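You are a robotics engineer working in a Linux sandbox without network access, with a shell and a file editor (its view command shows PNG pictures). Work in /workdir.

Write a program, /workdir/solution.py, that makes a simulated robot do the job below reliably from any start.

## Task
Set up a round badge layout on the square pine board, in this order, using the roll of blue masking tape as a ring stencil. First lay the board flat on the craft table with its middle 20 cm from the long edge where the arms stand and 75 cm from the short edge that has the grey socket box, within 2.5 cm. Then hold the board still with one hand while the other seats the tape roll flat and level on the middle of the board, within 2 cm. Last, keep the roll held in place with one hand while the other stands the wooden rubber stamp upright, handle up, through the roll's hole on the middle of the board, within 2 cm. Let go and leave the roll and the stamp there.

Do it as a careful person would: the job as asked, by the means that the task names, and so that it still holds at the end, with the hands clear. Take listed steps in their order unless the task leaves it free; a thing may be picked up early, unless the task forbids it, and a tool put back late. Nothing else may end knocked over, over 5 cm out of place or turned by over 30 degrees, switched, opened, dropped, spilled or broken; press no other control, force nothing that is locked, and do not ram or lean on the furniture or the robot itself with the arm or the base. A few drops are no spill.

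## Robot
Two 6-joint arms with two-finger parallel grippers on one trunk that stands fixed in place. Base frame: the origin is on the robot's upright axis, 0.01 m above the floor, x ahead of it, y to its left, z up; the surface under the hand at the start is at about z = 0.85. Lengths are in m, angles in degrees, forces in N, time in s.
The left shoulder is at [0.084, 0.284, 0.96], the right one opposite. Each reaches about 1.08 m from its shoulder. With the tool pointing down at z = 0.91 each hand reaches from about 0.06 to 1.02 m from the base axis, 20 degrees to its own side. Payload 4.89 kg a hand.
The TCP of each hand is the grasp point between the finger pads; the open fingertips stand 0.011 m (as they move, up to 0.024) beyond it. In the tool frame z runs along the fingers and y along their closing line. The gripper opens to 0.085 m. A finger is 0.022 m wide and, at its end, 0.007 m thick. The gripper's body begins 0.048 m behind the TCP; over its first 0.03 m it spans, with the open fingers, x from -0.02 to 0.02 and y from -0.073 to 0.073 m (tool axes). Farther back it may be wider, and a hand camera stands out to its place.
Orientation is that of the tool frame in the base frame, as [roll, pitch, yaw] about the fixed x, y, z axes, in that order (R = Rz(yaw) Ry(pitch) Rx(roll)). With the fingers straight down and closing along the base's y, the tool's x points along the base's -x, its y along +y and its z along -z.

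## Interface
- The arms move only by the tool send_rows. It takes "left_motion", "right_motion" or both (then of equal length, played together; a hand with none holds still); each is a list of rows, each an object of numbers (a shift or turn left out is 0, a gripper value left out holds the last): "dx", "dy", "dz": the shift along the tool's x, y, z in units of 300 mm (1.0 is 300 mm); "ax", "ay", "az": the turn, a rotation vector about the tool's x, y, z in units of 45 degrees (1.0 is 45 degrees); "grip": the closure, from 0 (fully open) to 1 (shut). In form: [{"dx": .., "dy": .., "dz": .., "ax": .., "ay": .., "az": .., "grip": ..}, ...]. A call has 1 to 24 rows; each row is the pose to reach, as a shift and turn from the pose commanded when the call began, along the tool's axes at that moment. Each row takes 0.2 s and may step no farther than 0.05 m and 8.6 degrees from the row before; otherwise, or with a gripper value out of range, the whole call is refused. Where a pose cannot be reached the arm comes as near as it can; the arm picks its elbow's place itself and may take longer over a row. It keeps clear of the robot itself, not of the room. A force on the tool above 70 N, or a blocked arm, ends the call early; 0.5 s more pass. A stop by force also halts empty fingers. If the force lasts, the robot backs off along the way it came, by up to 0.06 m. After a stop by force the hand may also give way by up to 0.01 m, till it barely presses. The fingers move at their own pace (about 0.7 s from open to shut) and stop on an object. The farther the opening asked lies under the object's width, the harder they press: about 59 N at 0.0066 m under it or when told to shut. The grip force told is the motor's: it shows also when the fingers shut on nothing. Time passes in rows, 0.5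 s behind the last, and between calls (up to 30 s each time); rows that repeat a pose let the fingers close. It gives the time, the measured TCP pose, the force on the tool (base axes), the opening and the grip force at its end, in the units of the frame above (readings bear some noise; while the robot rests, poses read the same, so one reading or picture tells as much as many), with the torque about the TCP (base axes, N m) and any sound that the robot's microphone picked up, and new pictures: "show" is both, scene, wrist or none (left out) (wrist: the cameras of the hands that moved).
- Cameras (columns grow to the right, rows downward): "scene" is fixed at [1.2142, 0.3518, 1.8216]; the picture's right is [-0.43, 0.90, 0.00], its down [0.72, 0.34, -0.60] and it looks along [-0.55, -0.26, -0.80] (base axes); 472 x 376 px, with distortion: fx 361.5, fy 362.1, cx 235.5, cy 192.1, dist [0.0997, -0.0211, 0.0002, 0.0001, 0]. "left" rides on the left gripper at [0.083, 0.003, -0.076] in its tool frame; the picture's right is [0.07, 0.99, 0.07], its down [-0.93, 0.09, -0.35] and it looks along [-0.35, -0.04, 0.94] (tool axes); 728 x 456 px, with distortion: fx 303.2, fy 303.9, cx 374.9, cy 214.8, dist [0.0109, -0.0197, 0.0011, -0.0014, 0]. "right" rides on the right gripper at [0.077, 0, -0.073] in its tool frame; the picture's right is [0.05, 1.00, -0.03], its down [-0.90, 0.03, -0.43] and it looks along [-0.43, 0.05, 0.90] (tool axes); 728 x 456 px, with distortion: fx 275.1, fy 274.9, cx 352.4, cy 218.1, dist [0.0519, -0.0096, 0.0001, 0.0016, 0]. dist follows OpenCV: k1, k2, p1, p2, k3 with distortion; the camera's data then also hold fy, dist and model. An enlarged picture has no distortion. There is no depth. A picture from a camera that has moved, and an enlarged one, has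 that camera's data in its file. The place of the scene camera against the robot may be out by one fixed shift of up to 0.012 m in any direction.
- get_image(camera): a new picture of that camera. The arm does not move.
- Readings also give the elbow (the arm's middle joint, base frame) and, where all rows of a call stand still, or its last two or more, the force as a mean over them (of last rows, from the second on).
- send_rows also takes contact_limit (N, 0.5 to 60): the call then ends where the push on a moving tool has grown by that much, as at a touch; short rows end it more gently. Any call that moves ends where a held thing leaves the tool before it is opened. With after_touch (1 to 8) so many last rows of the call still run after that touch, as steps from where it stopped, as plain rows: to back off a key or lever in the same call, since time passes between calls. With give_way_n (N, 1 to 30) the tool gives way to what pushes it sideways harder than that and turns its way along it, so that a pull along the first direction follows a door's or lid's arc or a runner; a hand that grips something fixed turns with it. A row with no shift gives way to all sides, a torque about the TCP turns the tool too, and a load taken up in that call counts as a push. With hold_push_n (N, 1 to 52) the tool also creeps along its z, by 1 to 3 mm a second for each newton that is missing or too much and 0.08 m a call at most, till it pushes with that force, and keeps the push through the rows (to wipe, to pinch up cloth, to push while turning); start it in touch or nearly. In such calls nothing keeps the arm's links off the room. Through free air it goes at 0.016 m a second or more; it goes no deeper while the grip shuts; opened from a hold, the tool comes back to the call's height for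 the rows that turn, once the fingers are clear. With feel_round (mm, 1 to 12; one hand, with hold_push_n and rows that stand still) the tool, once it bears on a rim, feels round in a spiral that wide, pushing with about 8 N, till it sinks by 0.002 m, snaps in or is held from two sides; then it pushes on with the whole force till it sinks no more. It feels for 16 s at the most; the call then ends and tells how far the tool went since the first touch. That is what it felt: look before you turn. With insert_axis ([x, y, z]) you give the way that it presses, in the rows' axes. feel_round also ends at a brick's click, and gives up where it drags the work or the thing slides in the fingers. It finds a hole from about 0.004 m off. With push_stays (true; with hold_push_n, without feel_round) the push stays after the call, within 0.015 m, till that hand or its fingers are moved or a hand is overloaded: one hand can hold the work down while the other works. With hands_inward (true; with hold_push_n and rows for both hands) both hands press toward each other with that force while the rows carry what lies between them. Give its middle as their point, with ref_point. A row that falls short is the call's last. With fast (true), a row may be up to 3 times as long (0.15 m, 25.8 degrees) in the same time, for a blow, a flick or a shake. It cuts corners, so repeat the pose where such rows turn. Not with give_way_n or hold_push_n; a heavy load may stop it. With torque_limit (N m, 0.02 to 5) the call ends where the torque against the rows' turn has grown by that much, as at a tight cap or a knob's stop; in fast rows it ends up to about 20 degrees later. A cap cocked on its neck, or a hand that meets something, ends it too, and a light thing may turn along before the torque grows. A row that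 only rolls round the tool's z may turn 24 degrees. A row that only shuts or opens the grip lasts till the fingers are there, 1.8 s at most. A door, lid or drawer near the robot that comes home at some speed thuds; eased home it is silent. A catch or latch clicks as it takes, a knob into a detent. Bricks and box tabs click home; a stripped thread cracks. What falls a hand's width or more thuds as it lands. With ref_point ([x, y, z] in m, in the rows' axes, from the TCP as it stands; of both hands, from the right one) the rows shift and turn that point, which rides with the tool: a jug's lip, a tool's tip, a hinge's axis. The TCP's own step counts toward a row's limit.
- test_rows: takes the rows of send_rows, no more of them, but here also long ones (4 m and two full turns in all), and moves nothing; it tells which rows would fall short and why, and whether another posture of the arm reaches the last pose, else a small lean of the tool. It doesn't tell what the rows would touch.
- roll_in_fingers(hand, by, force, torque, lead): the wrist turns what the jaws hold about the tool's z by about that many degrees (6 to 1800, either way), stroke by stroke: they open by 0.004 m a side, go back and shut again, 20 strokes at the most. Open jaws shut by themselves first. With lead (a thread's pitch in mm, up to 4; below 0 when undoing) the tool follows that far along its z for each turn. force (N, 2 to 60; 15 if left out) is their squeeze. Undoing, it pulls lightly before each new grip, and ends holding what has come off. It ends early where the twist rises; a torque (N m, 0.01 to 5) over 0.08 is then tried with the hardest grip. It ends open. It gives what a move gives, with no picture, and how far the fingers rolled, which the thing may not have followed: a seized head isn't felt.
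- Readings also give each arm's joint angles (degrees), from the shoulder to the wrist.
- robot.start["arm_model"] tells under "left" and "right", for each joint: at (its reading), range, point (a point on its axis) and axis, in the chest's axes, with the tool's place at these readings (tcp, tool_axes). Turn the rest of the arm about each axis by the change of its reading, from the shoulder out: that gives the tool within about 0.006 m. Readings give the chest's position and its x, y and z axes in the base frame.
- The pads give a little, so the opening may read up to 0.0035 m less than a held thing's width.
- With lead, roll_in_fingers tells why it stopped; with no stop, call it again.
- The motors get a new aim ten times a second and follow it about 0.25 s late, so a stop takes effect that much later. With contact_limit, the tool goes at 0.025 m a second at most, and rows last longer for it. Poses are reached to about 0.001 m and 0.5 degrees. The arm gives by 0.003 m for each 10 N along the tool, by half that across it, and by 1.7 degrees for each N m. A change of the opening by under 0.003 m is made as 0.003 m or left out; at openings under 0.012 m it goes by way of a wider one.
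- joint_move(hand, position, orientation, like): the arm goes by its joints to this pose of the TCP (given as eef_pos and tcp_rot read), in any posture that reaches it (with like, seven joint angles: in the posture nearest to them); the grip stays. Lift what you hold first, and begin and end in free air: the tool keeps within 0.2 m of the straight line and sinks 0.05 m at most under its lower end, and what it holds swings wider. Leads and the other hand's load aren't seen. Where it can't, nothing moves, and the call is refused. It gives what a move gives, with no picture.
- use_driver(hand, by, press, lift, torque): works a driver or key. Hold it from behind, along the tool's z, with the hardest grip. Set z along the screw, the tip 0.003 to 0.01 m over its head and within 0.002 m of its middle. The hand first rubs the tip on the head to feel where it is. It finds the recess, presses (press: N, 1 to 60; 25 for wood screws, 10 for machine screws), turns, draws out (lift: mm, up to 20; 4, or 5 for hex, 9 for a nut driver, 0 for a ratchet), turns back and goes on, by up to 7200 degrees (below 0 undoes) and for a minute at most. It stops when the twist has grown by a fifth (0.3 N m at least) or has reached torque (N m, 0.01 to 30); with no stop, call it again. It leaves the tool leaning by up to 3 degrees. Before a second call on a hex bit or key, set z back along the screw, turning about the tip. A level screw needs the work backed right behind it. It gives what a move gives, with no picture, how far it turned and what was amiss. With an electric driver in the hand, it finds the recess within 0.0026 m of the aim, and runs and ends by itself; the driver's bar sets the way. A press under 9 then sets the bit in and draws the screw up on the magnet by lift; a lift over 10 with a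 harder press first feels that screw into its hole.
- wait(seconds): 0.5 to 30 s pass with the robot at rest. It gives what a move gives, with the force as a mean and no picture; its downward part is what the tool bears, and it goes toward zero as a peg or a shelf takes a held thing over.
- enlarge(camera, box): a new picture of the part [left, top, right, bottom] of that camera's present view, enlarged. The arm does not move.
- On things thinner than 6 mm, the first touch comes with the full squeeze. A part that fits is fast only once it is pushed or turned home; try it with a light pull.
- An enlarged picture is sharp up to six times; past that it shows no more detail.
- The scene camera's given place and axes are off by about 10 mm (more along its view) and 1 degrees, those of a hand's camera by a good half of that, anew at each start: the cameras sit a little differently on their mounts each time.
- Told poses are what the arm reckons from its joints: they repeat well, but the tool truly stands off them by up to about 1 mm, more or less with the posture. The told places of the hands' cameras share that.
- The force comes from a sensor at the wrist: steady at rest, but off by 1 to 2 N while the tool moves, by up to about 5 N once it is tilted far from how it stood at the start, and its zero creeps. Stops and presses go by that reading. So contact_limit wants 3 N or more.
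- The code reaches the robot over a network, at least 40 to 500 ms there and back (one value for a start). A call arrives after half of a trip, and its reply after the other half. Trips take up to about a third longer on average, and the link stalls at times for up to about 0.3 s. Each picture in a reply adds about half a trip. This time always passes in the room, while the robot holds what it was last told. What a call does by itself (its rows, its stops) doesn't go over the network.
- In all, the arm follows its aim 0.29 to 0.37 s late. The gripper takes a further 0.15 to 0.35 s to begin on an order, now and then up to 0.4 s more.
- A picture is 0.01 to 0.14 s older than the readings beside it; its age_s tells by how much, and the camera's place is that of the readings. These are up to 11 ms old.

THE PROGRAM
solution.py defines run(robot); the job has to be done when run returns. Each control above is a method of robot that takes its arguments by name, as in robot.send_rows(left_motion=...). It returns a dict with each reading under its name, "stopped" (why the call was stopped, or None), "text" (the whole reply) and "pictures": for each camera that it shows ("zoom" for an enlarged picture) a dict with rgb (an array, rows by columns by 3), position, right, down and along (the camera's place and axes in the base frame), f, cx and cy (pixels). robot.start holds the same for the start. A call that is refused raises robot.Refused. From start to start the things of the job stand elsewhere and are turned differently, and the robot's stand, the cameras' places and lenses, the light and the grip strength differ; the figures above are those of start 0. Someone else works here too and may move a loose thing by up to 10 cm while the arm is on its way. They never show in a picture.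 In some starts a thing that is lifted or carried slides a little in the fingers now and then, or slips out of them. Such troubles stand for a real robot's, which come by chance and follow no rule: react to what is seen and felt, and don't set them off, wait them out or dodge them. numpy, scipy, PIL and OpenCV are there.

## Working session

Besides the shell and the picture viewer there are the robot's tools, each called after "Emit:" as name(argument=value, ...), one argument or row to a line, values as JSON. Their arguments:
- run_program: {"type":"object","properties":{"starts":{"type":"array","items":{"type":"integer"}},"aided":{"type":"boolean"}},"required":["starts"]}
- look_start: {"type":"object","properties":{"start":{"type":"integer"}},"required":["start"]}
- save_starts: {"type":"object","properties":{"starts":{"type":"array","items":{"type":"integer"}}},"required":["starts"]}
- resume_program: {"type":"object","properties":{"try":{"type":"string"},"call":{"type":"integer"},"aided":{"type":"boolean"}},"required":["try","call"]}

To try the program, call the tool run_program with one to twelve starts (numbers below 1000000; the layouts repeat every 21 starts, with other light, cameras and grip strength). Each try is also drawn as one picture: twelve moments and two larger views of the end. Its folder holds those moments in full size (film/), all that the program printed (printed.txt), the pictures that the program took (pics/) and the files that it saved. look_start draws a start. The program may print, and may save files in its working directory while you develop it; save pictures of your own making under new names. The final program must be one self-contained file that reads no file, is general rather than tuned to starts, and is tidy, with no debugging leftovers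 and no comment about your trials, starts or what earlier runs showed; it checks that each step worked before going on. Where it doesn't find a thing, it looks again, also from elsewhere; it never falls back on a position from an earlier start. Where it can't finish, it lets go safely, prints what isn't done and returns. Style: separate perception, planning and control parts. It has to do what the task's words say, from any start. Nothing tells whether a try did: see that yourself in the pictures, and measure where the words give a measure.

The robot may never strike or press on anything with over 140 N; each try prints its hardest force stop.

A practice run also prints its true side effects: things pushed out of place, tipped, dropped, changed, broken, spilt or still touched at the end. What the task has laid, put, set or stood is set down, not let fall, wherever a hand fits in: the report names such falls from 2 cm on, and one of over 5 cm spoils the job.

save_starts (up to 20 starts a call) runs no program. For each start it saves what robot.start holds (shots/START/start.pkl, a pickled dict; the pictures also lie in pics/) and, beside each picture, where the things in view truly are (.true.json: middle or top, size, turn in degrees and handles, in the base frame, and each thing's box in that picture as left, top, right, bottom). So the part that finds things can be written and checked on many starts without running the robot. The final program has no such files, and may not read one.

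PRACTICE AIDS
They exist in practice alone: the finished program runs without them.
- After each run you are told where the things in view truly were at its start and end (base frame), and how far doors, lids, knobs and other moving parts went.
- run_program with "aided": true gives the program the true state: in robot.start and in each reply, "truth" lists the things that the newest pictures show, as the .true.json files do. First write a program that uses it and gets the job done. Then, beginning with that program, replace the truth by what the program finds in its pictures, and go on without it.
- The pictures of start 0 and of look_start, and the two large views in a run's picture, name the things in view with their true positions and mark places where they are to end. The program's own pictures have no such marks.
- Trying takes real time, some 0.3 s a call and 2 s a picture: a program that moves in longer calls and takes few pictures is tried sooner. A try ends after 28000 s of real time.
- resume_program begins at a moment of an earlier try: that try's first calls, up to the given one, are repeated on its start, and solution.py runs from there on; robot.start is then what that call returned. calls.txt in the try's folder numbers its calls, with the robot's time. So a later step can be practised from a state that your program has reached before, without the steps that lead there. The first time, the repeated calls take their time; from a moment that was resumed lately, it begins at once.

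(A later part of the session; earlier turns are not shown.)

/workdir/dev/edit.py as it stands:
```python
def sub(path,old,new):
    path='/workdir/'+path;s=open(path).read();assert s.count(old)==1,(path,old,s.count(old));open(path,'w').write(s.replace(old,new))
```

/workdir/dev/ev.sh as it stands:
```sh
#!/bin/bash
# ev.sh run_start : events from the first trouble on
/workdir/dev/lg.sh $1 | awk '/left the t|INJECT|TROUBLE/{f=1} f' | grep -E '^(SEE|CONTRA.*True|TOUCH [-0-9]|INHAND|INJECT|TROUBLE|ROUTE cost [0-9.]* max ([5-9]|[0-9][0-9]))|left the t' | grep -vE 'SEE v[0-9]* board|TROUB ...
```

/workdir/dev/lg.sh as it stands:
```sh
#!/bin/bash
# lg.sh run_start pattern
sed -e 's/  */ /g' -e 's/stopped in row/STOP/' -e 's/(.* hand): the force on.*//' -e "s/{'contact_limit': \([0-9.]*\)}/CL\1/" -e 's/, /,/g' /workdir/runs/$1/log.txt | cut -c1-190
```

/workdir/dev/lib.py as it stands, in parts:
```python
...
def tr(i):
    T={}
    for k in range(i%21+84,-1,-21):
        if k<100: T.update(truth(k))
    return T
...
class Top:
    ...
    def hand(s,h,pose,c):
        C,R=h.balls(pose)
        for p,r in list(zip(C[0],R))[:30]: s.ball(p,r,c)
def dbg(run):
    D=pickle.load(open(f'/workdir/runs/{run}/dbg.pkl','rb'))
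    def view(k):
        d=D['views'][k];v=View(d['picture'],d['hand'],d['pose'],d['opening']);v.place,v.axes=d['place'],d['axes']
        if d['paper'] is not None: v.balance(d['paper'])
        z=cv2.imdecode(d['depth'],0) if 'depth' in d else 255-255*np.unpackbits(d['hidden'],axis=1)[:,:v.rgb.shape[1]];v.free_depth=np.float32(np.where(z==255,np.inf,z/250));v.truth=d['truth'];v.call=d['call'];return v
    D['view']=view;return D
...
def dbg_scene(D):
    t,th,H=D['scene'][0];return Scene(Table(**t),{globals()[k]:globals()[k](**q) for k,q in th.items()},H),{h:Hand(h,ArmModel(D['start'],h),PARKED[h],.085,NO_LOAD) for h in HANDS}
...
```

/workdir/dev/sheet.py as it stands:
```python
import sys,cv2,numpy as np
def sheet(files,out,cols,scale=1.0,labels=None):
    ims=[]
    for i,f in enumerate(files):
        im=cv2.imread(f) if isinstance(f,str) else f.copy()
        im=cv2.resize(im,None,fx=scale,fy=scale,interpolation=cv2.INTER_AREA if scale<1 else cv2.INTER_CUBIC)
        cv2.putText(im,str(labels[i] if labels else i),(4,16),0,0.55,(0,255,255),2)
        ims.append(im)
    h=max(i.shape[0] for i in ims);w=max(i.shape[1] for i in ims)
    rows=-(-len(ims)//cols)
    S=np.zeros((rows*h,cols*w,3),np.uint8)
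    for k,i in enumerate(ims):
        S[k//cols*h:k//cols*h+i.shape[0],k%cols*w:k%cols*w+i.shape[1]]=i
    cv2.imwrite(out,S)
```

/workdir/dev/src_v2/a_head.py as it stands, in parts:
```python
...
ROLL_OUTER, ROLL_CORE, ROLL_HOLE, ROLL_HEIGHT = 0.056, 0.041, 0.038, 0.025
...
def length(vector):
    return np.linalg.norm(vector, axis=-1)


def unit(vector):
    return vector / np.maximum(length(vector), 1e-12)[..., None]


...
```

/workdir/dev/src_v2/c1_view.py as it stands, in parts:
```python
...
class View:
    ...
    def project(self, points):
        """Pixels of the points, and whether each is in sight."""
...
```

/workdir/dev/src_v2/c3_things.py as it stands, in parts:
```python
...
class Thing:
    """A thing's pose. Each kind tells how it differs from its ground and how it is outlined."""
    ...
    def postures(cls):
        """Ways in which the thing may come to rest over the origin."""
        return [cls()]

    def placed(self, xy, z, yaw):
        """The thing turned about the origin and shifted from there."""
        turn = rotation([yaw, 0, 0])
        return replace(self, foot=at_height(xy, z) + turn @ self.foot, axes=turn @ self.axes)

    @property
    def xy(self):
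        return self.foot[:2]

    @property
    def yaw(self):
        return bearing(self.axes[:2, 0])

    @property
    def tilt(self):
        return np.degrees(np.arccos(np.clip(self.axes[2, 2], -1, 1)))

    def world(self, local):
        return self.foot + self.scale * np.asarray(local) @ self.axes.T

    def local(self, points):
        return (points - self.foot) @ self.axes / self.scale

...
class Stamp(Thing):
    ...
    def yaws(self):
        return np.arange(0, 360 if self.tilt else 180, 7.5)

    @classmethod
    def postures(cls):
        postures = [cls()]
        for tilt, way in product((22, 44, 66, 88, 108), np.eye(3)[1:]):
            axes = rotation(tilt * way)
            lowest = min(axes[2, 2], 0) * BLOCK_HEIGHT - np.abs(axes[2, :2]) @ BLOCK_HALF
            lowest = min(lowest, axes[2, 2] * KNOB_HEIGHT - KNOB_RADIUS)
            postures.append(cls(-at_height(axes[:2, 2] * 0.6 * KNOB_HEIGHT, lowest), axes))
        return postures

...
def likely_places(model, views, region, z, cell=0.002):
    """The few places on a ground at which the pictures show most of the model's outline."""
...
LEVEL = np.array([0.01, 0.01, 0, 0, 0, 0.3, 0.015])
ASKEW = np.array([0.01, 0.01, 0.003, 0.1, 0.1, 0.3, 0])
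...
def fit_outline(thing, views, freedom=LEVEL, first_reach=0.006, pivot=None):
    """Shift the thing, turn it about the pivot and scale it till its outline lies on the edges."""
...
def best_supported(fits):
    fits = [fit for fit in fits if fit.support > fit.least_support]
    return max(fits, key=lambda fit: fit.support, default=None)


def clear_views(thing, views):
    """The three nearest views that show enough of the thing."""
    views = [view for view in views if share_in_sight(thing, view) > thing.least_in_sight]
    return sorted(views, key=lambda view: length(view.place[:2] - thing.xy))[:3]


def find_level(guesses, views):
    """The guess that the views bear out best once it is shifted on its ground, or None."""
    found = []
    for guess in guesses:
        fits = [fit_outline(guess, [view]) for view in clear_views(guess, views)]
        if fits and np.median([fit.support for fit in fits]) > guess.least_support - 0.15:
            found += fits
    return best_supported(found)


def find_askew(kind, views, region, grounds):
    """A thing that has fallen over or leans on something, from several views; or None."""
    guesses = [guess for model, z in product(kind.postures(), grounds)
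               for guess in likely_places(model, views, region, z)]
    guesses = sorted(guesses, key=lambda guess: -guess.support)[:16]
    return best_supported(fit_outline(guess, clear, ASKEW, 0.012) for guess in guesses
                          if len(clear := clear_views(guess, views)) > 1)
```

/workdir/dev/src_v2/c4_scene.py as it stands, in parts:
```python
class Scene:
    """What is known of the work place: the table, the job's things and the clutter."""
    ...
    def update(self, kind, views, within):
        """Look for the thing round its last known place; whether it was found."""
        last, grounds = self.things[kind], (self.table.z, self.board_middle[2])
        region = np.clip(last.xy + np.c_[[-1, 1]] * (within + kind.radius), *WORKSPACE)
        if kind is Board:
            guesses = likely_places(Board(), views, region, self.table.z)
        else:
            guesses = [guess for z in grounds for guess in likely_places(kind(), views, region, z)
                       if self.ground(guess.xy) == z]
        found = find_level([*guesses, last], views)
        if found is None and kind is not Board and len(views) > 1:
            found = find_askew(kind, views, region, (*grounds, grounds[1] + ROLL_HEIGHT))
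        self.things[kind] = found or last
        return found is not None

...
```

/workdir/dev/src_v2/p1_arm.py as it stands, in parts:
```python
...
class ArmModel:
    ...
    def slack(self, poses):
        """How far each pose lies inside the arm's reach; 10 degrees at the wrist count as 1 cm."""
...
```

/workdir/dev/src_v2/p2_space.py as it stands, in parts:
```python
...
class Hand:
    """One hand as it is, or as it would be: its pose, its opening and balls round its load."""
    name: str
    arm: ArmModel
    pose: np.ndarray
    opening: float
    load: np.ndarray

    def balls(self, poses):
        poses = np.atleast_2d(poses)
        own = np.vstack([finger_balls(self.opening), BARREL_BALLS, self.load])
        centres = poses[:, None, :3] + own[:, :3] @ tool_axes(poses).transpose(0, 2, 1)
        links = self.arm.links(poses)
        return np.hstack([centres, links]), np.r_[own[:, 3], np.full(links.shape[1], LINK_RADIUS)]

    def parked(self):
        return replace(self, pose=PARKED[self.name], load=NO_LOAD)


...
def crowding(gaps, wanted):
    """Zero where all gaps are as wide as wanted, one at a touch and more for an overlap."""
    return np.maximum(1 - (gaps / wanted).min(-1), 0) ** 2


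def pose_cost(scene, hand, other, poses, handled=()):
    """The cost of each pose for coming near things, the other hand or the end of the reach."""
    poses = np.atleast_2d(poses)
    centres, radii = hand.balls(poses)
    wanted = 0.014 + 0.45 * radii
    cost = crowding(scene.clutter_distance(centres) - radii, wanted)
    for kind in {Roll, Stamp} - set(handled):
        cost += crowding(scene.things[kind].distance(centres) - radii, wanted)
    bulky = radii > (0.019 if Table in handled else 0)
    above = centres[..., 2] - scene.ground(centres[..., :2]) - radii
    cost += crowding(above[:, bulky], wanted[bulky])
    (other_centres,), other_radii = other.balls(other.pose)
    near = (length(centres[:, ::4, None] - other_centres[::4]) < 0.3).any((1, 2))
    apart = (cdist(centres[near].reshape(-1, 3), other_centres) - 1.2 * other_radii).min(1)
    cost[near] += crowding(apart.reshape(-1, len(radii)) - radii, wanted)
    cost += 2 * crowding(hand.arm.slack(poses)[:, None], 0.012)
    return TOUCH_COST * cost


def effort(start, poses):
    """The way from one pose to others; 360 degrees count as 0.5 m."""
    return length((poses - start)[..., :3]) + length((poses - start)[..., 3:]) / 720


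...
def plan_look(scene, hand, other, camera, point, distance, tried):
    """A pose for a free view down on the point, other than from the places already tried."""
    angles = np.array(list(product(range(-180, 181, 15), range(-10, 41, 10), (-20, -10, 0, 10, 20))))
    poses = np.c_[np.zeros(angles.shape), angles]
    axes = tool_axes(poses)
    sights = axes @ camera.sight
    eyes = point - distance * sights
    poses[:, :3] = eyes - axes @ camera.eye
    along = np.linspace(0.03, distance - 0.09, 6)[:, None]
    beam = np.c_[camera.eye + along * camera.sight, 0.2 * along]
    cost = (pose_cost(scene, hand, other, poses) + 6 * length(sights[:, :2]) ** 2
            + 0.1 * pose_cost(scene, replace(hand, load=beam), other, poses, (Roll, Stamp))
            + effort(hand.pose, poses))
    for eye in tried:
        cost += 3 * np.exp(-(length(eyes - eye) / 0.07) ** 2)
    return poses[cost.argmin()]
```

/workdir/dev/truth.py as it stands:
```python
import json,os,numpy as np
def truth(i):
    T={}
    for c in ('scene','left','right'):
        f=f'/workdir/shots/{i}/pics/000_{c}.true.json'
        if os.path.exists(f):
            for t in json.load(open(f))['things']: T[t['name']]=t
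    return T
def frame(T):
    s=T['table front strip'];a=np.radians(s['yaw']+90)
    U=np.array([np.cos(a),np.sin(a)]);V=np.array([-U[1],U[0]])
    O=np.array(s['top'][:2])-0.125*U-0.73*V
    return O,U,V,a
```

```bash
cd /workdir && dev/ev.sh 017_start107 | head -60; echo; dev/ev.sh 017_start105 | head -80
```

```text
INJECT 0.055
SEE v31 tape roll [0.805 0.068 0.88 ] yaw 0 s1.000 q1.00 T0 err [-0.5 -0.4 0.9] 0d tilt 0
SEE v32 stamp NOT FOUND
SEE v33 stamp NOT FOUND
SEE v34 stamp NOT FOUND
SEE v35 stamp NOT FOUND
SEE v36 stamp NOT FOUND
TROUBLE in locate the stamp was not found again
SEE v38 tape roll [0.805 0.068 0.88 ] yaw 0 s0.998 q1.00 T0 err [-0.2 -0.3 0.9] 0d tilt 0
SEE v39 stamp NOT FOUND
SEE v40 stamp NOT FOUND
SEE v41 stamp NOT FOUND
SEE v42 stamp NOT FOUND
SEE v43 stamp NOT FOUND
TROUBLE in locate the stamp was not found again
SEE v45 tape roll [0.805 0.068 0.88 ] yaw 0 s0.999 q1.00 T0 err [-0.2 -0.5 0.9] 0d tilt 0
SEE v46 stamp [0.803 0.059 0.88 ] yaw 102 s1.005 q0.75 T0 err [ -9.7 114. 24.6] 18d tilt 121
TOUCH -2.4
SEE v48 tape roll [0.805 0.068 0.88 ] yaw 0 s1.000 q1.00 T0 err [ 0.1 -0.4 0.9] 0d tilt 0
SEE v49 stamp NOT FOUND
SEE v50 stamp NOT FOUND
SEE v51 stamp NOT FOUND
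SEE v52 stamp NOT FOUND
SEE v53 stamp NOT FOUND
SEE v54 stamp NOT FOUND
TROUBLE in locate the stamp was not found again
TROUBLE in take the stamp was not found again
SEE v56 tape roll [0.805 0.068 0.88 ] yaw 0 s1.000 q1.00 T0 err [-0.4 -0.6 0.9] 0d tilt 0
SEE v57 stamp NOT FOUND
SEE v58 stamp NOT FOUND
SEE v59 stamp NOT FOUND
SEE v60 stamp NOT FOUND
SEE v61 stamp [0.8 0.158 0.88 ] yaw 26 s0.981 q0.78 T0 err [-13.8 212.7 23.6] -58d tilt 121
TOUCH 14.6
SEE v63 tape roll [0.805 0.069 0.88 ] yaw 0 s0.999 q1.00 T0 err [-0.3 -0.4 0.9] 0d tilt 0
SEE v64 stamp NOT FOUND
SEE v65 stamp [0.85 0.159 0.88 ] yaw 113 s1.005 q0.75 T0 err [ 36.3 212.6 24.6] 29d tilt 121
TOUCH 14.2
SEE v67 tape roll [0.805 0.068 0.88 ] yaw 0 s1.000 q1.00 T0 err [-0.3 -0.5 0.9] 0d tilt 0
SEE v68 stamp NOT FOUND
SEE v69 stamp NOT FOUND
SEE v70 stamp NOT FOUND
SEE v71 stamp NOT FOUND
SEE v72 stamp NOT FOUND
TROUBLE in locate the stamp was not found again
SEE v74 tape roll [0.805 0.068 0.88 ] yaw 0 s1.000 q1.00 T0 err [-0.2 -0.6 0.9] 0d tilt 0
SEE v75 stamp NOT FOUND
SEE v76 stamp NOT FOUND
SEE v77 stamp NOT FOUND
SEE v78 stamp [0.766 0.14 0.88 ] yaw 25 s1.034 q0.76 T0 err [-48.3 193.6 25.7] -59d tilt 121
TOUCH 14.7
SEE v80 tape roll [0.805 0.069 0.88 ] yaw 0 s1.000 q1.00 T0 err [-0.4 -0.3 0.9] 0d tilt 0
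SEE v81 stamp NOT FOUND
SEE v82 stamp NOT FOUND
SEE v83 stamp NOT FOUND
SEE v84 stamp NOT FOUND
SEE v85 stamp NOT FOUND
TROUBLE in locate the stamp was not found again
SEE v87 tape roll [0.805 0.068 0.88 ] yaw 0 s1.000 q1.00 T0 err [-0.1 -0.5 0.9] 0d tilt 0
SEE v88 stamp NOT FOUND

INJECT 0.059
SEE v31 tape roll [0.743 0.094 0.861] yaw -0 s1.007 q1.00 T0 err [115.6 250.4 10.5] 0d tilt 0 age 54
SEE v32 stamp NOT FOUND
SEE v33 stamp NOT FOUND
SEE v33 stamp [0.735 0.001 0.879] yaw 7 s1.000 q0.91 T102 err [-49.8 137.7 -17.6] -76d tilt 0 age 58
SEE v34 stamp [ 0.734 -0.003 0.879] yaw 8 s0.994 q0.91 T102 err [-50.9 134.6 -17.5] -75d tilt 0 age 61
 #99 t239.6 l n5 g [ 0.742 -0.066 0.91 99.1 -21.7 -10. ] w0.0 F[-1.9,-0.7,-0.8] oF0.3 STOP 5 (left hand): the held thing left the 
TROUBLE in set_down the stamp slipped out of the fingers
SEE v37 tape roll [0.743 0.094 0.861] yaw -0 s1.007 q1.00 T0 err [115.5 250.5 10.5] 0d tilt 0 age 71
SEE v38 stamp NOT FOUND
SEE v39 stamp NOT FOUND
SEE v39 stamp [ 0.739 -0.001 0.878] yaw 8 s1.000 q0.95 T100 err [-0.1 2.1 1.9] -1d tilt 99 age 4
SEE v40 stamp [ 0.738 -0.001 0.878] yaw 9 s0.998 q0.92 T100 err [-0.2 2.1 1.9] -0d tilt 99 age 6
TROUBLE in set_down the stamp has turned in the fingers
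TOUCH 0.1
SEE v44 tape roll [0.742 0.097 0.861] yaw 0 s1.006 q1.00 T0 err [ 0.1 0.5 -1.5] 0d tilt 0 age 4
SEE v45 stamp NOT FOUND
SEE v46 stamp NOT FOUND
SEE v46 stamp [0.736 0.001 0.874] yaw 10 s1.000 q0.93 T95 err [-0.2 3.7 4.7] -1d tilt 89 age 4
SEE v47 stamp NOT FOUND
SEE v48 stamp [0.735 0.001 0.874] yaw 12 s0.998 q0.92 T95 err [0.2 3.7 4.7] 1d tilt 89 age 5
SEE v49 stamp NOT FOUND
SEE v50 stamp [0.735 0. 0.874] yaw 12 s0.997 q0.94 T95 err [-0.1 3.5 4.8] 1d tilt 89 age 9
SEE v51 stamp NOT FOUND
SEE v52 stamp [0.735 0.001 0.874] yaw 12 s0.998 q0.95 T95 err [0. 3.7 4.7] 1d tilt 89 age 13
SEE v53 stamp NOT FOUND
SEE v54 stamp [0.735 0. 0.874] yaw 12 s0.995 q0.95 T95 err [0.2 3.6 4.8] 1d tilt 89 age 17
SEE v55 stamp NOT FOUND
SEE v56 stamp [0.735 0. 0.874] yaw 12 s0.997 q0.95 T95 err [0.2 3.5 4.8] 1d tilt 89 age 21
SEE v57 stamp NOT FOUND
SEE v58 stamp [0.735 0. 0.874] yaw 12 s0.996 q0.94 T95 err [0.1 3.3 4.8] 1d tilt 89 age 25
TROUBLE in take the stamp could not be gripped
SEE v60 tape roll [0.742 0.096 0.861] yaw 0 s1.007 q1.00 T0 err [ 0.1 0.4 -1.5] 0d tilt 0 age 29
SEE v61 stamp [0.735 0. 0.874] yaw 12 s0.995 q0.94 T95 err [0.3 3.6 4.8] 1d tilt 89 age 31
SEE v62 stamp NOT FOUND
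SEE v63 stamp [0.735 0.001 0.874] yaw 12 s0.995 q0.94 T95 err [-0. 3.6 4.8] 1d tilt 89 age 35
SEE v64 stamp NOT FOUND
SEE v65 stamp [0.735 0. 0.874] yaw 12 s0.995 q0.96 T95 err [0.1 3.6 4.8] 1d tilt 89 age 39
SEE v66 stamp NOT FOUND
SEE v67 stamp [0.736 0.001 0.874] yaw 12 s0.999 q0.92 T95 err [0.3 3.6 4.7] 1d tilt 89 age 43
SEE v68 stamp NOT FOUND
SEE v69 stamp [0.735 0. 0.874] yaw 12 s0.996 q0.95 T95 err [0.2 3.6 4.8] 1d tilt 89 age 47
SEE v70 stamp NOT FOUND
SEE v71 stamp [0.736 0. 0.874] yaw 12 s0.995 q0.92 T95 err [0.3 3.5 4.8] 1d tilt 89 age 51
SEE v72 stamp NOT FOUND
SEE v73 stamp [0.735 0.001 0.874] yaw 12 s0.994 q0.95 T95 err [0. 3.7 4.8] 1d tilt 89 age 55
TROUBLE in take the stamp could not be gripped
SEE v75 tape roll [0.742 0.097 0.861] yaw -0 s1.007 q1.00 T0 err [ 0.2 0.5 -1.5] 0d tilt 0 age 59
SEE v76 stamp [0.736 0.001 0.874] yaw 12 s0.995 q0.92 T95 err [0.3 4. 4.8] 1d tilt 89 age 61
SEE v77 stamp NOT FOUND
SEE v78 stamp [0.735 0.001 0.874] yaw 12 s0.997 q0.95 T95 err [0.2 3.6 4.8] 1d tilt 89 age 65
SEE v79 stamp NOT FOUND
SEE v80 stamp [0.735 0.001 0.874] yaw 12 s0.996 q0.94 T95 err [-0. 3.6 4.8] 1d tilt 89 age 69
SEE v81 stamp [ 0.731 -0.001 0.874] yaw 15 s1.039 q0.76 T95 err [-1.8 1.5 4.6] 4d tilt 89 age 71
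ROUTE cost 0.0 max 903.9 end 903.9
TROUBLE in set_down the left hand fell short
ROUTE cost 8.4 max 8.4 end 0.0
TOUCH 87.7
TROUBLE in locate the left hand fell short
```

```bash
cd /workdir && cat > /tmp/a.py <<'E'
import sys;sys.path.insert(0,'/workdir/dev')
from lib import *
ims=[];lab=[]
for r,ks in (('017_start107',(32,33,34,35,36,39)),('017_start105',(39,42,43,46,47,49))):
    D=dbg(r)
    for k in ks:
        v=D['view'](k);t=v.truth['rubber stamp'];c=v.project(np.array(t['centre']))[0];half=.07*v.focal[0]/length(t['centre']-v.place);s=300/2/half
        M=np.array([[s,0,150-s*c[0]],[0,s,150-s*c[1]]],float);ims.append(cv2.warpAffine(v.rgb[...,::-1],M,(300,300),flags=cv2.INTER_CUBIC));lab.append(f'{r[9:]}:{k}')
        print(k,t,v.place,v.call)
sheet(ims,'/workdir/view/a.png',6,1,lab)
E
python /tmp/a.py | cut -c1-250
```

```text
32 {'name': 'rubber stamp', 'centre': [0.813, -0.055, 0.895], 'size': [0.062, 0.032, 0.078], 'yaw': 84.0, 'tilt': 121, 'foot_top_z': [0.848, 0.941], 'handles': [[0.812, -0.074, 0.884]], 'call': 93} [0.7859 0.014  1.1005] 93
33 {'name': 'rubber stamp', 'centre': [0.813, -0.055, 0.895], 'size': [0.062, 0.032, 0.078], 'yaw': 84.0, 'tilt': 121, 'foot_top_z': [0.848, 0.941], 'handles': [[0.812, -0.074, 0.884]], 'call': 95} [0.8306 0.0556 1.1759] 95
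34 {'name': 'rubber stamp', 'centre': [0.813, -0.055, 0.895], 'size': [0.062, 0.032, 0.078], 'yaw': 84.0, 'tilt': 121, 'foot_top_z': [0.848, 0.941], 'handles': [[0.812, -0.074, 0.884]], 'call': 97} [ 0.7739 -0.0736  1.1669] 97
35 {'name': 'rubber stamp', 'centre': [0.813, -0.055, 0.895], 'size': [0.062, 0.032, 0.078], 'yaw': 84.0, 'tilt': 121, 'foot_top_z': [0.848, 0.941], 'handles': [[0.812, -0.074, 0.884]], 'call': 99} [0.7158 0.0383 1.2097] 99
36 {'name': 'rubber stamp', 'centre': [0.813, -0.055, 0.895], 'size': [0.062, 0.032, 0.078], 'yaw': 84.0, 'tilt': 121, 'foot_top_z': [0.848, 0.941], 'handles': [[0.812, -0.074, 0.884]], 'call': 101} [0.7584 0.1399 1.1924] 101
39 {'name': 'rubber stamp', 'centre': [0.813, -0.055, 0.895], 'size': [0.062, 0.032, 0.078], 'yaw': 84.0, 'tilt': 121, 'foot_top_z': [0.848, 0.941], 'handles': [[0.812, -0.074, 0.884]], 'call': 107} [0.7952 0.0001 1.1006] 107
39 {'name': 'rubber stamp', 'centre': [0.744, -0.041, 0.869], 'size': [0.062, 0.032, 0.078], 'yaw': 9.0, 'tilt': 99, 'foot_top_z': [0.847, 0.891], 'handles': [[0.748, -0.063, 0.866]], 'call': 106} [0.7595 0.0265 1.147 ] 110
42 {'name': 'rubber stamp', 'centre': [0.744, -0.041, 0.869], 'size': [0.062, 0.032, 0.078], 'yaw': 9.0, 'tilt': 99, 'foot_top_z': [0.847, 0.891], 'handles': [[0.748, -0.063, 0.866]], 'call': 106} [ 0.702  -0.0219  0.9367] 118
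43 {'name': 'rubber stamp', 'centre': [0.743, -0.041, 0.866], 'size': [0.062, 0.032, 0.078], 'yaw': 11.0, 'tilt': 89, 'foot_top_z': [0.849, 0.882], 'handles': [[0.747, -0.063, 0.866]], 'call': 124} [0.7648 0.1009 1.1377] 126
46 {'name': 'rubber stamp', 'centre': [0.743, -0.041, 0.866], 'size': [0.062, 0.032, 0.078], 'yaw': 11.0, 'tilt': 89, 'foot_top_z': [0.849, 0.882], 'handles': [[0.747, -0.063, 0.866]], 'call': 129} [0.7633 0.0271 1.1591] 133
47 {'name': 'rubber stamp', 'centre': [0.743, -0.041, 0.866], 'size': [0.062, 0.032, 0.078], 'yaw': 11.0, 'tilt': 89, 'foot_top_z': [0.849, 0.882], 'handles': [[0.747, -0.063, 0.866]], 'call': 134} [ 0.7542 -0.1501  0.9862] 137
49 {'name': 'rubber stamp', 'centre': [0.743, -0.041, 0.866], 'size': [0.062, 0.032, 0.078], 'yaw': 11.0, 'tilt': 89, 'foot_top_z': [0.849, 0.882], 'handles': [[0.747, -0.063, 0.866]], 'call': 134} [ 0.7589 -0.1499  0.9863] 141
```

View /workdir/view/a.png

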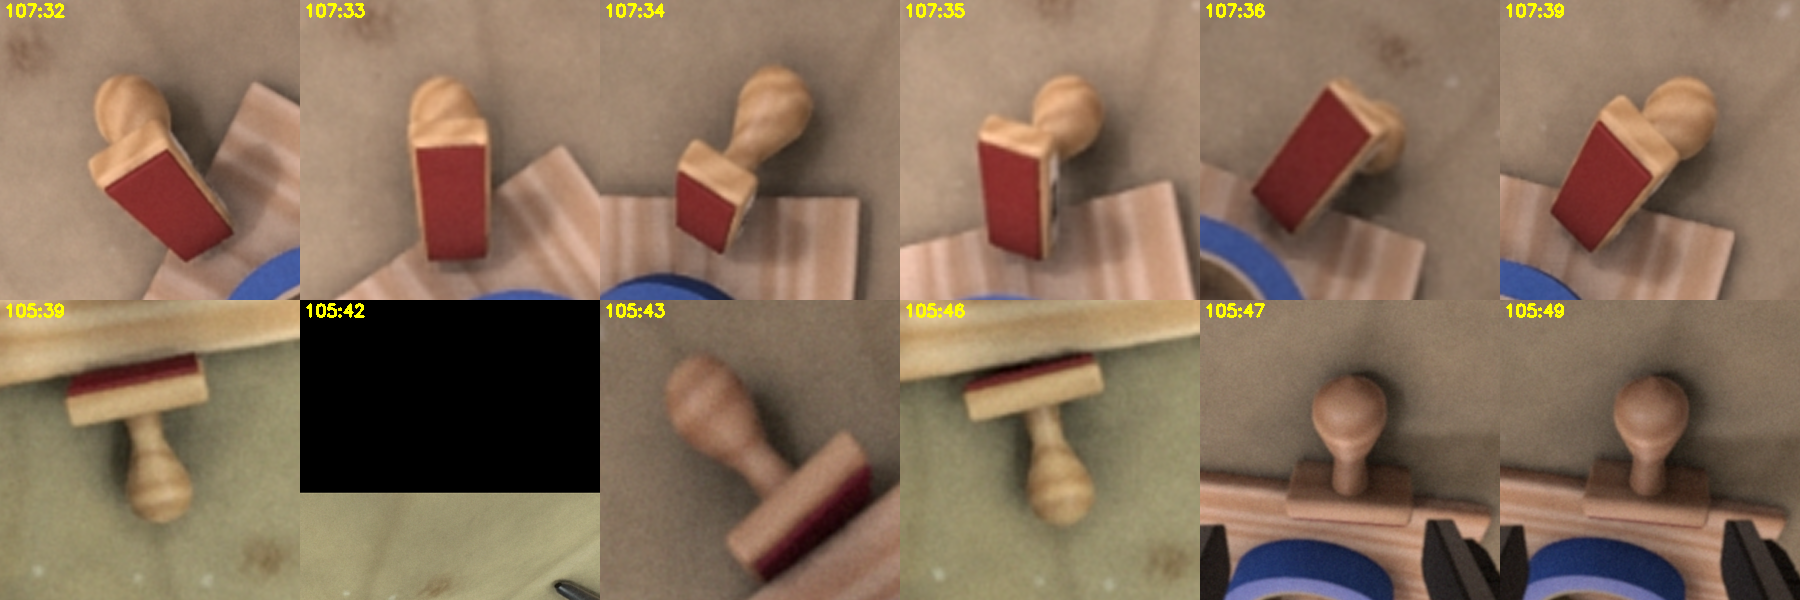

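```bash
cd /workdir && cat runs/01[4-7]*/log.txt | grep -E '^SEE v[0-9]+ stamp \[' | python -c "
import sys,re,collections
H=collections.Counter();F=[]
for l in sys.stdin:
    q=float(re.search(r' q([\d.]+)',l).group(1));m=re.search(r'err \[([^\]]*)\].* age (\d+)',l)
    if not m: continue
    e=max(abs(float(x)) for x in m.group(1).split())
    if e<8: H[round(q*20)/20]+=1
    else: F.append((q,e,int(m.group(2))))
print(sorted(H.items()));print(F)
"; cat dev/t_find.py; cat runs/01[4-7]*/log.txt | grep -E '^SEE v[0-9]+ stamp \[' | grep -E 'q0\.(7|8[0-6])' | cut -c1-140
```

```text
[(0.65, 1), (0.7, 1), (0.75, 2), (0.8, 8), (0.85, 6), (0.9, 20), (0.95, 48), (1.0, 4)]
[(0.85, 266.2, 44), (0.84, 415.6, 39), (0.71, 76.1, 0), (0.84, 539.3, 52), (0.9, 465.6, 32), (0.93, 224.1, 17), (0.94, 41.4, 0), (0.92, 41.7, 0), (0.85, 38.5, 0), (0.83, 35.6, 0), (0.79, 35.9, 0), (0.82, 36.4, 0), (0.81, 35.9, 0), (0.82, 36.0, 0), (0.83, 36.1, 0), (0.8, 36.2, 0), (0.95, 35.4, 0), (0.95, 35.9, 0), (0.99, 40.6, 0), (0.95, 40.0, 0), (0.96, 223.5, 48), (0.98, 223.7, 56), (0.81, 99.5, 0), (0.98, 85.4, 23), (0.91, 137.7, 58), (0.91, 134.6, 61), (0.92, 78.4, 23), (0.91, 77.4, 31), (0.75, 114.0, 0), (0.78, 212.7, 0), (0.75, 212.6, 0), (0.76, 193.6, 0), (0.77, 196.9, 0)]
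from lib import *
N={Board:'square pine plaque',Roll:'masking tape',Stamp:'rubber stamp'}
def err(q,t):
    if q is None: return 'None'
    e=(q.xy-t['centre'][:2])*1000
    return f"{e[0]:.1f},{e[1]:.1f} {0 if isinstance(q,Roll) else wrapped(q.yaw-t['yaw'],90 if isinstance(q,Board) else 180):.1f}d s{q.scale:.3f} q{q.support:.2f}"
if __name__=='__main__':
  for i in map(int,sys.argv[1:]):
    V,P=cal_survey(i);T=tr(i);z=T['table front strip']['top'][2]
    views=V['left']+V['right']
    tb=find_table(views,P[P[:,1]<-.05]);s=f'{i}:'
    for k,n in N.items():
        t=time.time();q=find_level(likely_places(k(),views,WORKSPACE,tb.z),views);t=time.time()-t
        c=np.array(T[n]['centre'][:2])
        single=[find_level(likely_places(k(),[v],(c-.25,c+.25),tb.z),[v]) for v in views if length(v.place[:2]-c)<.3]
        good=[x for x in single if x and length(x.xy-c)<.005]
        s+=f" | {err(q,T[n])} n{len(likely_places(k(),views,WORKSPACE,tb.z))} [{len(good)}/{len(single)} minq {min([x.support for x in good]+[1]):.2f} bad {[err(x,T[n]) for x in single if x and length(x.xy-c)>=.005]}]"
    print(s)
SEE v23 stamp [ 0.802 -0.544  0.869] yaw 102 s0.993 q0.81 err [0.1 0.4] 0d tilt 0 age 0
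SEE v24 stamp [0.816 0.031 0.881] yaw 13 s0.990 q0.82 err [0.9 1.1] -0d tilt 0 age 0
SEE v24 stamp [0.743 0.091 0.861] yaw 92 s0.993 q0.85 err [-47.1 266.2] 9d tilt 0 age 44
SEE v31 stamp [ 0.755 -0.4    0.852] yaw 87 s0.977 q0.74 err [ 0.4 -1.1] 0d tilt 0 age 28
SEE v32 stamp [0.82  0.017 0.864] yaw 177 s0.993 q0.84 err [ 65.  415.6] 90d tilt 0 age 39
SEE v23 stamp [ 0.723 -0.579  0.854] yaw 67 s0.983 q0.78 err [ 0.5 -0.6] 0d tilt 0 age 0
SEE v23 stamp [ 0.66  -0.489  0.861] yaw 99 s0.985 q0.85 err [ 1.4 -1.1] -1d tilt 0 age 0
SEE v25 stamp [ 0.736 -0.309  0.865] yaw 106 s0.978 q0.79 err [0.9 0.6] 1d tilt 0 age 0
SEE v27 stamp [0.828 0.05  0.877] yaw 85 s1.042 q0.71 err [ 76.1 -16.8] 70d tilt 0 age 0
SEE v25 stamp [ 0.68  -0.414  0.855] yaw 85 s0.975 q0.81 err [ 3.6 -0.2] 2d tilt 0 age 41
SEE v26 stamp [0.772 0.125 0.867] yaw 101 s0.995 q0.84 err [ 95.7 539.3] 18d tilt 0 age 52
SEE v25 stamp [ 0.714 -0.544  0.867] yaw 82 s0.984 q0.70 err [ 2.8 -0.8] -1d tilt 0 age 0
SEE v27 stamp [ 0.653 -0.252  0.852] yaw 104 s0.979 q0.81 err [0.3 0.2] -0d tilt 0 age 8
SEE v23 stamp [ 0.776 -0.45   0.864] yaw 111 s0.977 q0.78 err [1.3 0.4] 5d tilt 0 age 0
SEE v24 stamp [0.806 0.026 0.876] yaw 155 s0.988 q0.85 err [0.2 0.5] 0d tilt 0 age 0
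SEE v47 stamp [ 0.7   -0.025  0.88 ] yaw 150 s1.012 q0.85 err [-22.8 -38.5] -0d tilt 120 age 0
SEE v50 stamp [ 0.702 -0.023  0.88 ] yaw 150 s0.982 q0.83 err [-21.  -35.6] 0d tilt 120 age 0
SEE v53 stamp [ 0.702 -0.023  0.88 ] yaw 150 s0.981 q0.79 err [-21.2 -35.9] 0d tilt 120 age 0
SEE v56 stamp [ 0.702 -0.023  0.88 ] yaw 150 s0.980 q0.82 err [-21.1 -36.4] 0d tilt 120 age 0
SEE v59 stamp [ 0.702 -0.023  0.88 ] yaw 150 s0.981 q0.81 err [-21.2 -35.9] 0d tilt 120 age 0
SEE v62 stamp [ 0.702 -0.023  0.88 ] yaw 150 s0.980 q0.82 err [-21.1 -36. ] 0d tilt 120 age 0
SEE v65 stamp [ 0.702 -0.023  0.88 ] yaw 150 s0.983 q0.83 err [-20.9 -36.1] 0d tilt 120 age 0
SEE v68 stamp [ 0.702 -0.023  0.88 ] yaw 150 s0.981 q0.80 err [-21.  -36.2] 0d tilt 120 age 0
SEE v55 stamp [ 0.806 -0.042  0.879] yaw 37 s1.001 q0.85 T0 err [-0.1  1.   0.9] -0d tilt 0 age 0
SEE v37 stamp [ 0.765 -0.145  0.877] yaw 4 s1.055 q0.81 T0 err [99.5 18.1 33. ] 73d tilt 105 age 0
SEE v39 stamp [ 0.813 -0.057  0.867] yaw 143 s0.983 q0.85 T0 err [ 1.1  1.3 -0.8] -3d tilt 0 age 9
SEE v36 stamp [ 0.741 -0.059  0.877] yaw 102 s1.000 q0.84 T16 err [ 0.9 -1.3  2.6] 1d tilt 17 age 0
SEE v81 stamp [ 0.731 -0.001  0.874] yaw 15 s1.039 q0.76 T95 err [-1.8  1.5  4.6] 4d tilt 89 age 71
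SEE v38 stamp [ 0.822 -0.06   0.864] yaw 162 s1.003 q0.82 T0 err [-1.   0.8  0.5] -0d tilt 0 age 2
SEE v41 stamp [ 0.823 -0.059  0.864] yaw 166 s0.982 q0.83 T0 err [ 0.1  2.3 -0.3] 4d tilt 0 age 9
SEE v46 stamp [0.803 0.059 0.88 ] yaw 102 s1.005 q0.75 T0 err [ -9.7 114.   24.6] 18d tilt 121 age 0
SEE v61 stamp [0.8   0.158 0.88 ] yaw 26 s0.981 q0.78 T0 err [-13.8 212.7  23.6] -58d tilt 121 age 0
SEE v65 stamp [0.85  0.159 0.88 ] yaw 113 s1.005 q0.75 T0 err [ 36.3 212.6  24.6] 29d tilt 121 age 0
SEE v78 stamp [0.766 0.14  0.88 ] yaw 25 s1.034 q0.76 T0 err [-48.3 193.6  25.7] -59d tilt 121 age 0
SEE v91 stamp [0.77  0.143 0.88 ] yaw 24 s0.968 q0.77 T0 err [-44.5 196.9  23.1] -60d tilt 121 age 0
```

```bash
cd /workdir && grep -h INHAND runs/01[67]*/log.txt | cut -c1-170 | awk '{print}' | grep stamp; dev/lg.sh 017_start105 | sed -n '/SEE v40/,/SEE v43/p'
```

```text
INHAND v37 stamp used True q0.61 shift [-0.   2.5 -0. ] tilt 2.2 err [-2.8 -4.2 -3. ] blind [-2.9 -5.2 -2.9] truetilt 15 age 0
INHAND v39 stamp used False q0.61 shift [0. 0. 0.] tilt 0.3 err [ 14.5  18.9 -12.9] blind [ 14.5  18.9 -12.9] truetilt 73 age 0
INHAND v37 stamp used True q0.88 shift [-0.7 -2.  -0.5] tilt 2.1 err [-0.3 -0.3 -1.7] blind [-0.   0.4 -1.1] truetilt 1 age 0
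INHAND v39 stamp used False q0.95 shift [0. 0. 0.] tilt 0.1 err [-0.7 -1.  -1.4] blind [-0.7 -1.  -1.4] truetilt 1 age 0
INHAND v32 stamp used True q1.00 shift [ 0.5 -1.6  0.2] tilt 1.8 err [-1.4  0.1  1.3] blind [-1.6  0.6  1.1] truetilt 0 age 0
INHAND v34 stamp used True q0.97 shift [ 1.5  1.5 -0.9] tilt 2.1 err [ 0.3 -0.  -2.2] blind [-0.3 -0.6 -1.3] truetilt 0 age 0
INHAND v32 stamp used True q1.00 shift [ 1.2  0.2 -0.7] tilt 1.4 err [115.3 223.9  53.1] blind [114.8 223.8  53.7] truetilt 0 age 42
INHAND v46 stamp used False q0.93 shift [0. 0. 0.] tilt 0.1 err [ 0.3 -0.7  1.8] blind [ 0.3 -0.7  1.8] truetilt 2 age 0
INHAND v53 stamp used True q0.97 shift [-2.  -0.7 -0.5] tilt 1.9 err [-1.2  0.9 -0.5] blind [-0.5  1.2  0.1] truetilt 3 age 0
INHAND v58 stamp used True q0.98 shift [ 0.5  0.5 -1. ] tilt 0.9 err [ 1.3  1.2 -2.4] blind [ 0.9  1.3 -1.5] truetilt 6 age 0
INHAND v65 stamp used True q0.93 shift [ 1.8  0.2 -0.3] tilt 1.6 err [-0.9  0.7 -0.7] blind [-1.6  0.7 -0.3] truetilt 0 age 0
INHAND v41 stamp used True q0.96 shift [0.8 1.1 0.7] tilt 1.0 err [19.  87.7 43. ] blind [18.7 87.3 42.3] truetilt 0 age 17
INHAND v41 stamp used True q0.91 shift [ 0.6  1.2 -0.7] tilt 1.2 err [-0.8 -1.3  1.9] blind [-1.1 -1.7  2.7] truetilt 2 age 0
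INHAND v43 stamp used True q0.94 shift [-2.6 -0.2 -0.7] tilt 2.6 err [-6.4 78.5 42.2] blind [-5.4 78.7 42.9] truetilt 0 age 17
SEE v40 stamp [ 0.738 -0.001 0.878] yaw 9 s0.998 q0.92 T100 err [-0.2 2.1 1.9] -0d tilt 99 age 6
 #113 t292.6 r n18 g CL4.5 [ 0.749 -0.066 0.875 -82.2 50.6 -0.4 ] w0.0583 F[1.2,0.0,0.8] T[-0.04,0.01,0.07] oF0.0 
TOUCH None
CONTRA v41 False stamp [ 0.738 -0.001 0.878] yaw 9 s0.998 q0.92 T100 err [-0.2 2.1 1.9] -0d tilt 99 age 8
 #115 t294.8 r n3 g1.0 [ 0.749 -0.066 0.875 -82.2 50.6 -0.4 ] w0.0302 F[1.5,-0.2,1.0] T[-0.02,0.03,0.07] oF-0.2 
set_down right stamp 
 #116 t296.6 r n5 g [ 0.748 -0.066 0.905 -82.2 50.5 -0.4 ] w0.0313 F[1.5,0.2,-0.2] T[-0.04,0.02,0.09] oF-0.3 
 #117 t302.1 r n23 g [ 0.722 -0.129 0.958 -79.7 -50.1 1.1 ] w0.0313 F[-1.9,-0.4,-0.2] T[0.08,-0.13,0.26] oF0.2 
TROUBLE in set_down the stamp has turned in the fingers
 #119 t307.4 r n21 g [ 0.748 -0.067 0.918 -82.2 50.7 -0.5 ] w0.0313 F[1.1,-0.2,0.3] T[-0.07,0.01,0.05] oF-0.2 
 #120 t311.3 r n24 g CL4.5 [ 0.748 -0.067 0.875 -82.3 50.8 -0.6 ] w0.031 F[1.6,0.5,2.0] T[-0.07,0.05,0.07] oF-0.2 STOP 17 
TOUCH 0.1
 #121 t313.4 r n3 g0.31 [ 0.748 -0.067 0.875 -82.3 50.8 -0.6 ] w0.058 F[1.7,0.2,1.0] T[-0.1,0.06,0.12] oF-0.4 
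 #122 t315.7 r n8 g [ 0.748 -0.067 0.94 -82.3 50.8 -0.7 ] w0.058 F[1.5,0.1,0.6] T[-0.03,0.04,0.06] oF0.2 
TROUBLE in stand_stamp the stamp has turned in the fingers
review
park right
 #123 t321.4 r n24 g [ 0.528 -0.424 1.179 -3.6 1.8 0.2 ] w0.058 F[-0.3,0.1,0.6] T[0.01,-0.06,-0.03] oF-0.5 
 #124 t322.7 r n3 g [ 0.52 -0.44 1.19 0.1 0. -0.2 ] w0.058 F[-0.5,0.3,0.5] T[-0.02,-0.03,-0.05] oF-0.6 
locate left board
 #125 t327.0 l n17 g [ 0.79 0.142 1.052 59.8 20.2 0. ] w0.058 F[0.3,-0.7,-0.4] T[0.09,0.06,-0.03] oF0.3 
SEE v43 board [0.742 0.096 0.849] yaw 7 s0.997 q1.00 T0 err [ 0.7 0.4 -1. ] 0d tilt 0 age 2
```

```bash
cd /workdir && cat > /tmp/e.py <<'E'
import sys;sys.path.insert(0,'/workdir/dev')
from edit import sub
f='src/c3_things.py'
sub(f,'''        return np.arange(0, 360 if self.tilt else 180, 7.5)
''','''        return np.arange(0, 360 if self.tilt else 180, 7.5)

    def coloured(self, tones):
        red_rubber = tones[..., 2] > 0.3
        return Thing.coloured(tones) | (red_rubber & (self.tilt > 80))
''')
sub(f,"product((22, 44, 66, 88, 108),","product((22, 44, 66, 88, 104, 120),")
sub(f,'''        fits = [fit_outline(guess, [view]) for view in clear_views(guess, views)]
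''','''        freedom = ASKEW if guess.tilt > 0.1 else LEVEL
        fits = [fit_outline(guess, [view], freedom) for view in clear_views(guess, views)]
''')
sub(f,'''def find_level(guesses, views):
    """The guess that the views bear out best once it is shifted on its ground, or None."""''','''def best_guess(guesses, views):
    """The guess that the views bear out best when it is fitted to each of them, or None."""''')
f='src/c4_scene.py'
sub(f,'''        found = find_level([*guesses, last], views)
        if found is None and kind is not Board and len(views) > 1:
            found = find_askew(kind, views, region, (*grounds, grounds[1] + ROLL_HEIGHT))
''','''        found = best_guess([*guesses, last], views)
        # A fair fit in an unexpected place may be the wood's grain: that takes several views.
        if found is None or (found.support < 0.9 and length(found.foot - last.foot) > 0.01):
            if len(views) == 1:
                return False
            if kind is not Board:
                found = find_in_any_posture(kind, views, region, (*grounds, grounds[1] + ROLL_HEIGHT))
''')
f='src/c3_things.py'
sub(f,'''def find_askew(kind, views, region, grounds):
    """A thing that has fallen over or leans on something, from several views; or None."""
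    guesses = [guess for model, z in product(kind.postures(), grounds)
               for guess in likely_places(model, views, region, z)]
    guesses = sorted(guesses, key=lambda guess: -guess.support)[:16]
    return best_supported(fit_outline(guess, clear, ASKEW, 0.012) for guess in guesses
                          if len(clear := clear_views(guess, views)) > 1)
''','''def find_in_any_posture(kind, views, region, grounds):
    """A thing that stands, lies or leans on something, from several views at once; or None."""
    guesses = [guess for model, z in product(kind.postures(), grounds)
               for guess in likely_places(model, views, region, z)]
    fits = []
    for guess in sorted(guesses, key=lambda guess: -guess.support)[:16]:
        clear = clear_views(guess, views)
        if len(clear) > 1:
            level, askew = (fit_outline(guess, clear, freedom, 0.012) for freedom in (LEVEL, ASKEW))
            fits.append(level if guess.tilt == 0 and level.support > askew.support - 0.05 else askew)
    return best_supported(fits)
''')
sub('src/r2_job.py','find_level(','best_guess(')
f='src/p2_space.py'
sub(f,'''        cost += 3 * np.exp(-(length(eyes - eye) / 0.07) ** 2)''','''        cost += 5 * np.exp(-(length(sights - unit(point - eye)) / 0.45) ** 2)''')
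sub(f,"other than from the places already tried","at an angle to those already tried")
E
python /tmp/e.py; sed -i 's/find_level/best_guess/g' dev/t_*.py
cat > dev/t_update.py <<'E'
# replay the logged locate sequences of runs through Scene.update
from lib import *
import re
N={'Board':'square pine plaque','Roll':'masking tape','Stamp':'rubber stamp'};MID={'Board':.006,'Roll':.0125,'Stamp':.039}
def desc(q,t,n):
    return f"q{q.support:.2f} T{q.tilt:.0f}/{t.get('tilt')} err {((q.world([0,0,MID[n]])-t['centre'])*1000).round(1)}"
def seqs(run):
    cur=None
    for l in open(f'/workdir/runs/{run}/log.txt'):
        if l.startswith('locate'): 
            if cur: yield cur
            cur=[]
        elif l.startswith('SEE') and cur is not None:
            k=int(l.split()[1][1:]);n='Stamp' if ' stamp ' in l else 'Roll' if ' roll ' in l else 'Board'
            if (k,n) not in cur: cur.append((k,n))
        elif l[0] not in ' SR':
            if cur: yield cur
            cur=None
    if cur: yield cur
if __name__=='__main__':
  for run in sys.argv[1:]:
    D=dbg(run);sc,_=dbg_scene(D);c=0
    for seq in seqs(run):
        if len(seq)<2: continue
        c+=1
        if c>3: break
        n=seq[0][1];kind=globals()[n]
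        for m in N:
            U=[u for u in D['updates'] if u[1]==m and u[0]<=seq[0][0]]
            if U: sc.things[globals()[m]]=globals()[m](**U[-1][3])
        V=[];t=D['views'][min(seq[-1][0]+1,len(D['views'])-1)]['truth'].get(N[n]);t0=time.time()
        for (k,_),w in zip(seq,(.04,.14,.2,.3,.3)):
            V.append(D['view'](k))
            if sc.update(kind,V[-1:],w) or len(V)>1 and sc.update(kind,V,w):
                print(run,n,[s[0] for s in seq],'at',k,desc(sc.things[kind],t,n),'age',V[-1].call-t['call'],f'{time.time()-t0:.0f}s');break
        else: print(run,n,[s[0] for s in seq],'NOT FOUND',f'{time.time()-t0:.0f}s')
E
cd dev; (python t_update.py 017_start10{0,1,2,3} 016_start{2,10,14} > /tmp/u1 2>&1 & python t_update.py 017_start10{4,5,6,7} > /tmp/u2 2>&1; wait); cat /tmp/u1 /tmp/u2
```

```text
017_start101 Stamp [43, 44] at 44 q0.97 T91/89 err [1.2 1.6 1.2] age -2 19s
017_start102 Stamp [36, 37] at 37 q0.97 T103/105 err [0.  1.1 0.9] age -4 19s
017_start102 Stamp [41, 42, 43] at 42 q0.95 T104/105 err [1.1 1.9 1. ] age -5 19s
017_start102 Stamp [47, 48] at 48 q0.97 T104/105 err [0.5 1.4 1.7] age -3 18s
016_start10 Stamp [41, 42, 43, 44] at 42 q0.90 T118/120 err [ 0.1 -0.4 -0.2] age -10 18s
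017_start104 Stamp [35, 36] at 36 q0.84 T16/17 err [ 0.9 -1.3  2.6] age -5 20s
017_start105 Stamp [32, 33] at 33 q0.93 T101/0 err [-49.9 137.5 -18.3] age 58 20s
017_start105 Stamp [38, 39] at 39 q0.95 T100/99 err [-0.3  2.   1.3] age 4 19s
017_start105 Stamp [45, 46] at 46 q0.93 T95/89 err [-0.2  3.7  4.7] age -1 18s
017_start107 Stamp [32, 33, 34, 35, 36] at 33 q0.88 T119/121 err [ 0.9 -1.1 -1.9] age -8 18s
017_start107 Stamp [39, 40, 41, 42, 43] at 40 q0.82 T119/121 err [ 1.4 -0.3 -0.7] age -9 18s
017_start107 Stamp [50, 51, 52, 53, 54] at 51 q0.87 T120/121 err [-0.6  0.1  1. ] age -12 20s
```

```bash
cd /workdir && cat > /tmp/e.py <<'E'
import sys;sys.path.insert(0,'/workdir/dev')
from edit import sub
f='src/c3_things.py'
sub(f,'''    def world(self, local):''','''    @property
    def level(self):
        return self.tilt < 0.1

    def world(self, local):''')
sub(f,"np.arange(0, 360 if self.tilt else 180, 7.5)","np.arange(0, 180 if self.level else 360, 7.5)")
sub(f,"freedom = ASKEW if guess.tilt > 0.1 else LEVEL","freedom = LEVEL if guess.level else ASKEW")
sub(f,"guess.tilt == 0 and","guess.level and")

f='src/p2_space.py'
sub(f,'''    load: np.ndarray

''','''    load: np.ndarray
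    bad_poses: list = field(default_factory=list)

''')
sub(f,'''    cost += 2 * crowding(hand.arm.slack(poses)[:, None], 0.012)
''','''    cost += 2 * crowding(hand.arm.slack(poses)[:, None], 0.012)
    if {Roll, Stamp} & set(handled) and len(hand.load):
        cost += crowding(scene.table.local(poses[:, :2]), 0.05)
    for pose in hand.bad_poses:
        cost += 0.4 * np.exp(-(effort(pose, poses) / 0.04) ** 2)
''')
E
python /tmp/e.py; grep -n "load=beam" src/*.py; python - <<'E'
import sys;sys.path.insert(0,'/workdir/dev')
from lib import *
m=[]
for i in range(100):
    T=truth(i)
    try:
        O,U,W,a=frame(tr(i));m.append([(np.array(T[n]['centre'][:2])-O)@U for n in ('masking tape','rubber stamp')])
    except Exception as e: pass
print(np.min(m,0),np.max(m,0),len(m))
E
```

```text
src/p2_space.py:108:            + 0.1 * pose_cost(scene, replace(hand, load=beam), other, poses, (Roll, Stamp))
[0.0505 0.0511] [0.2381 0.2306] 93
```

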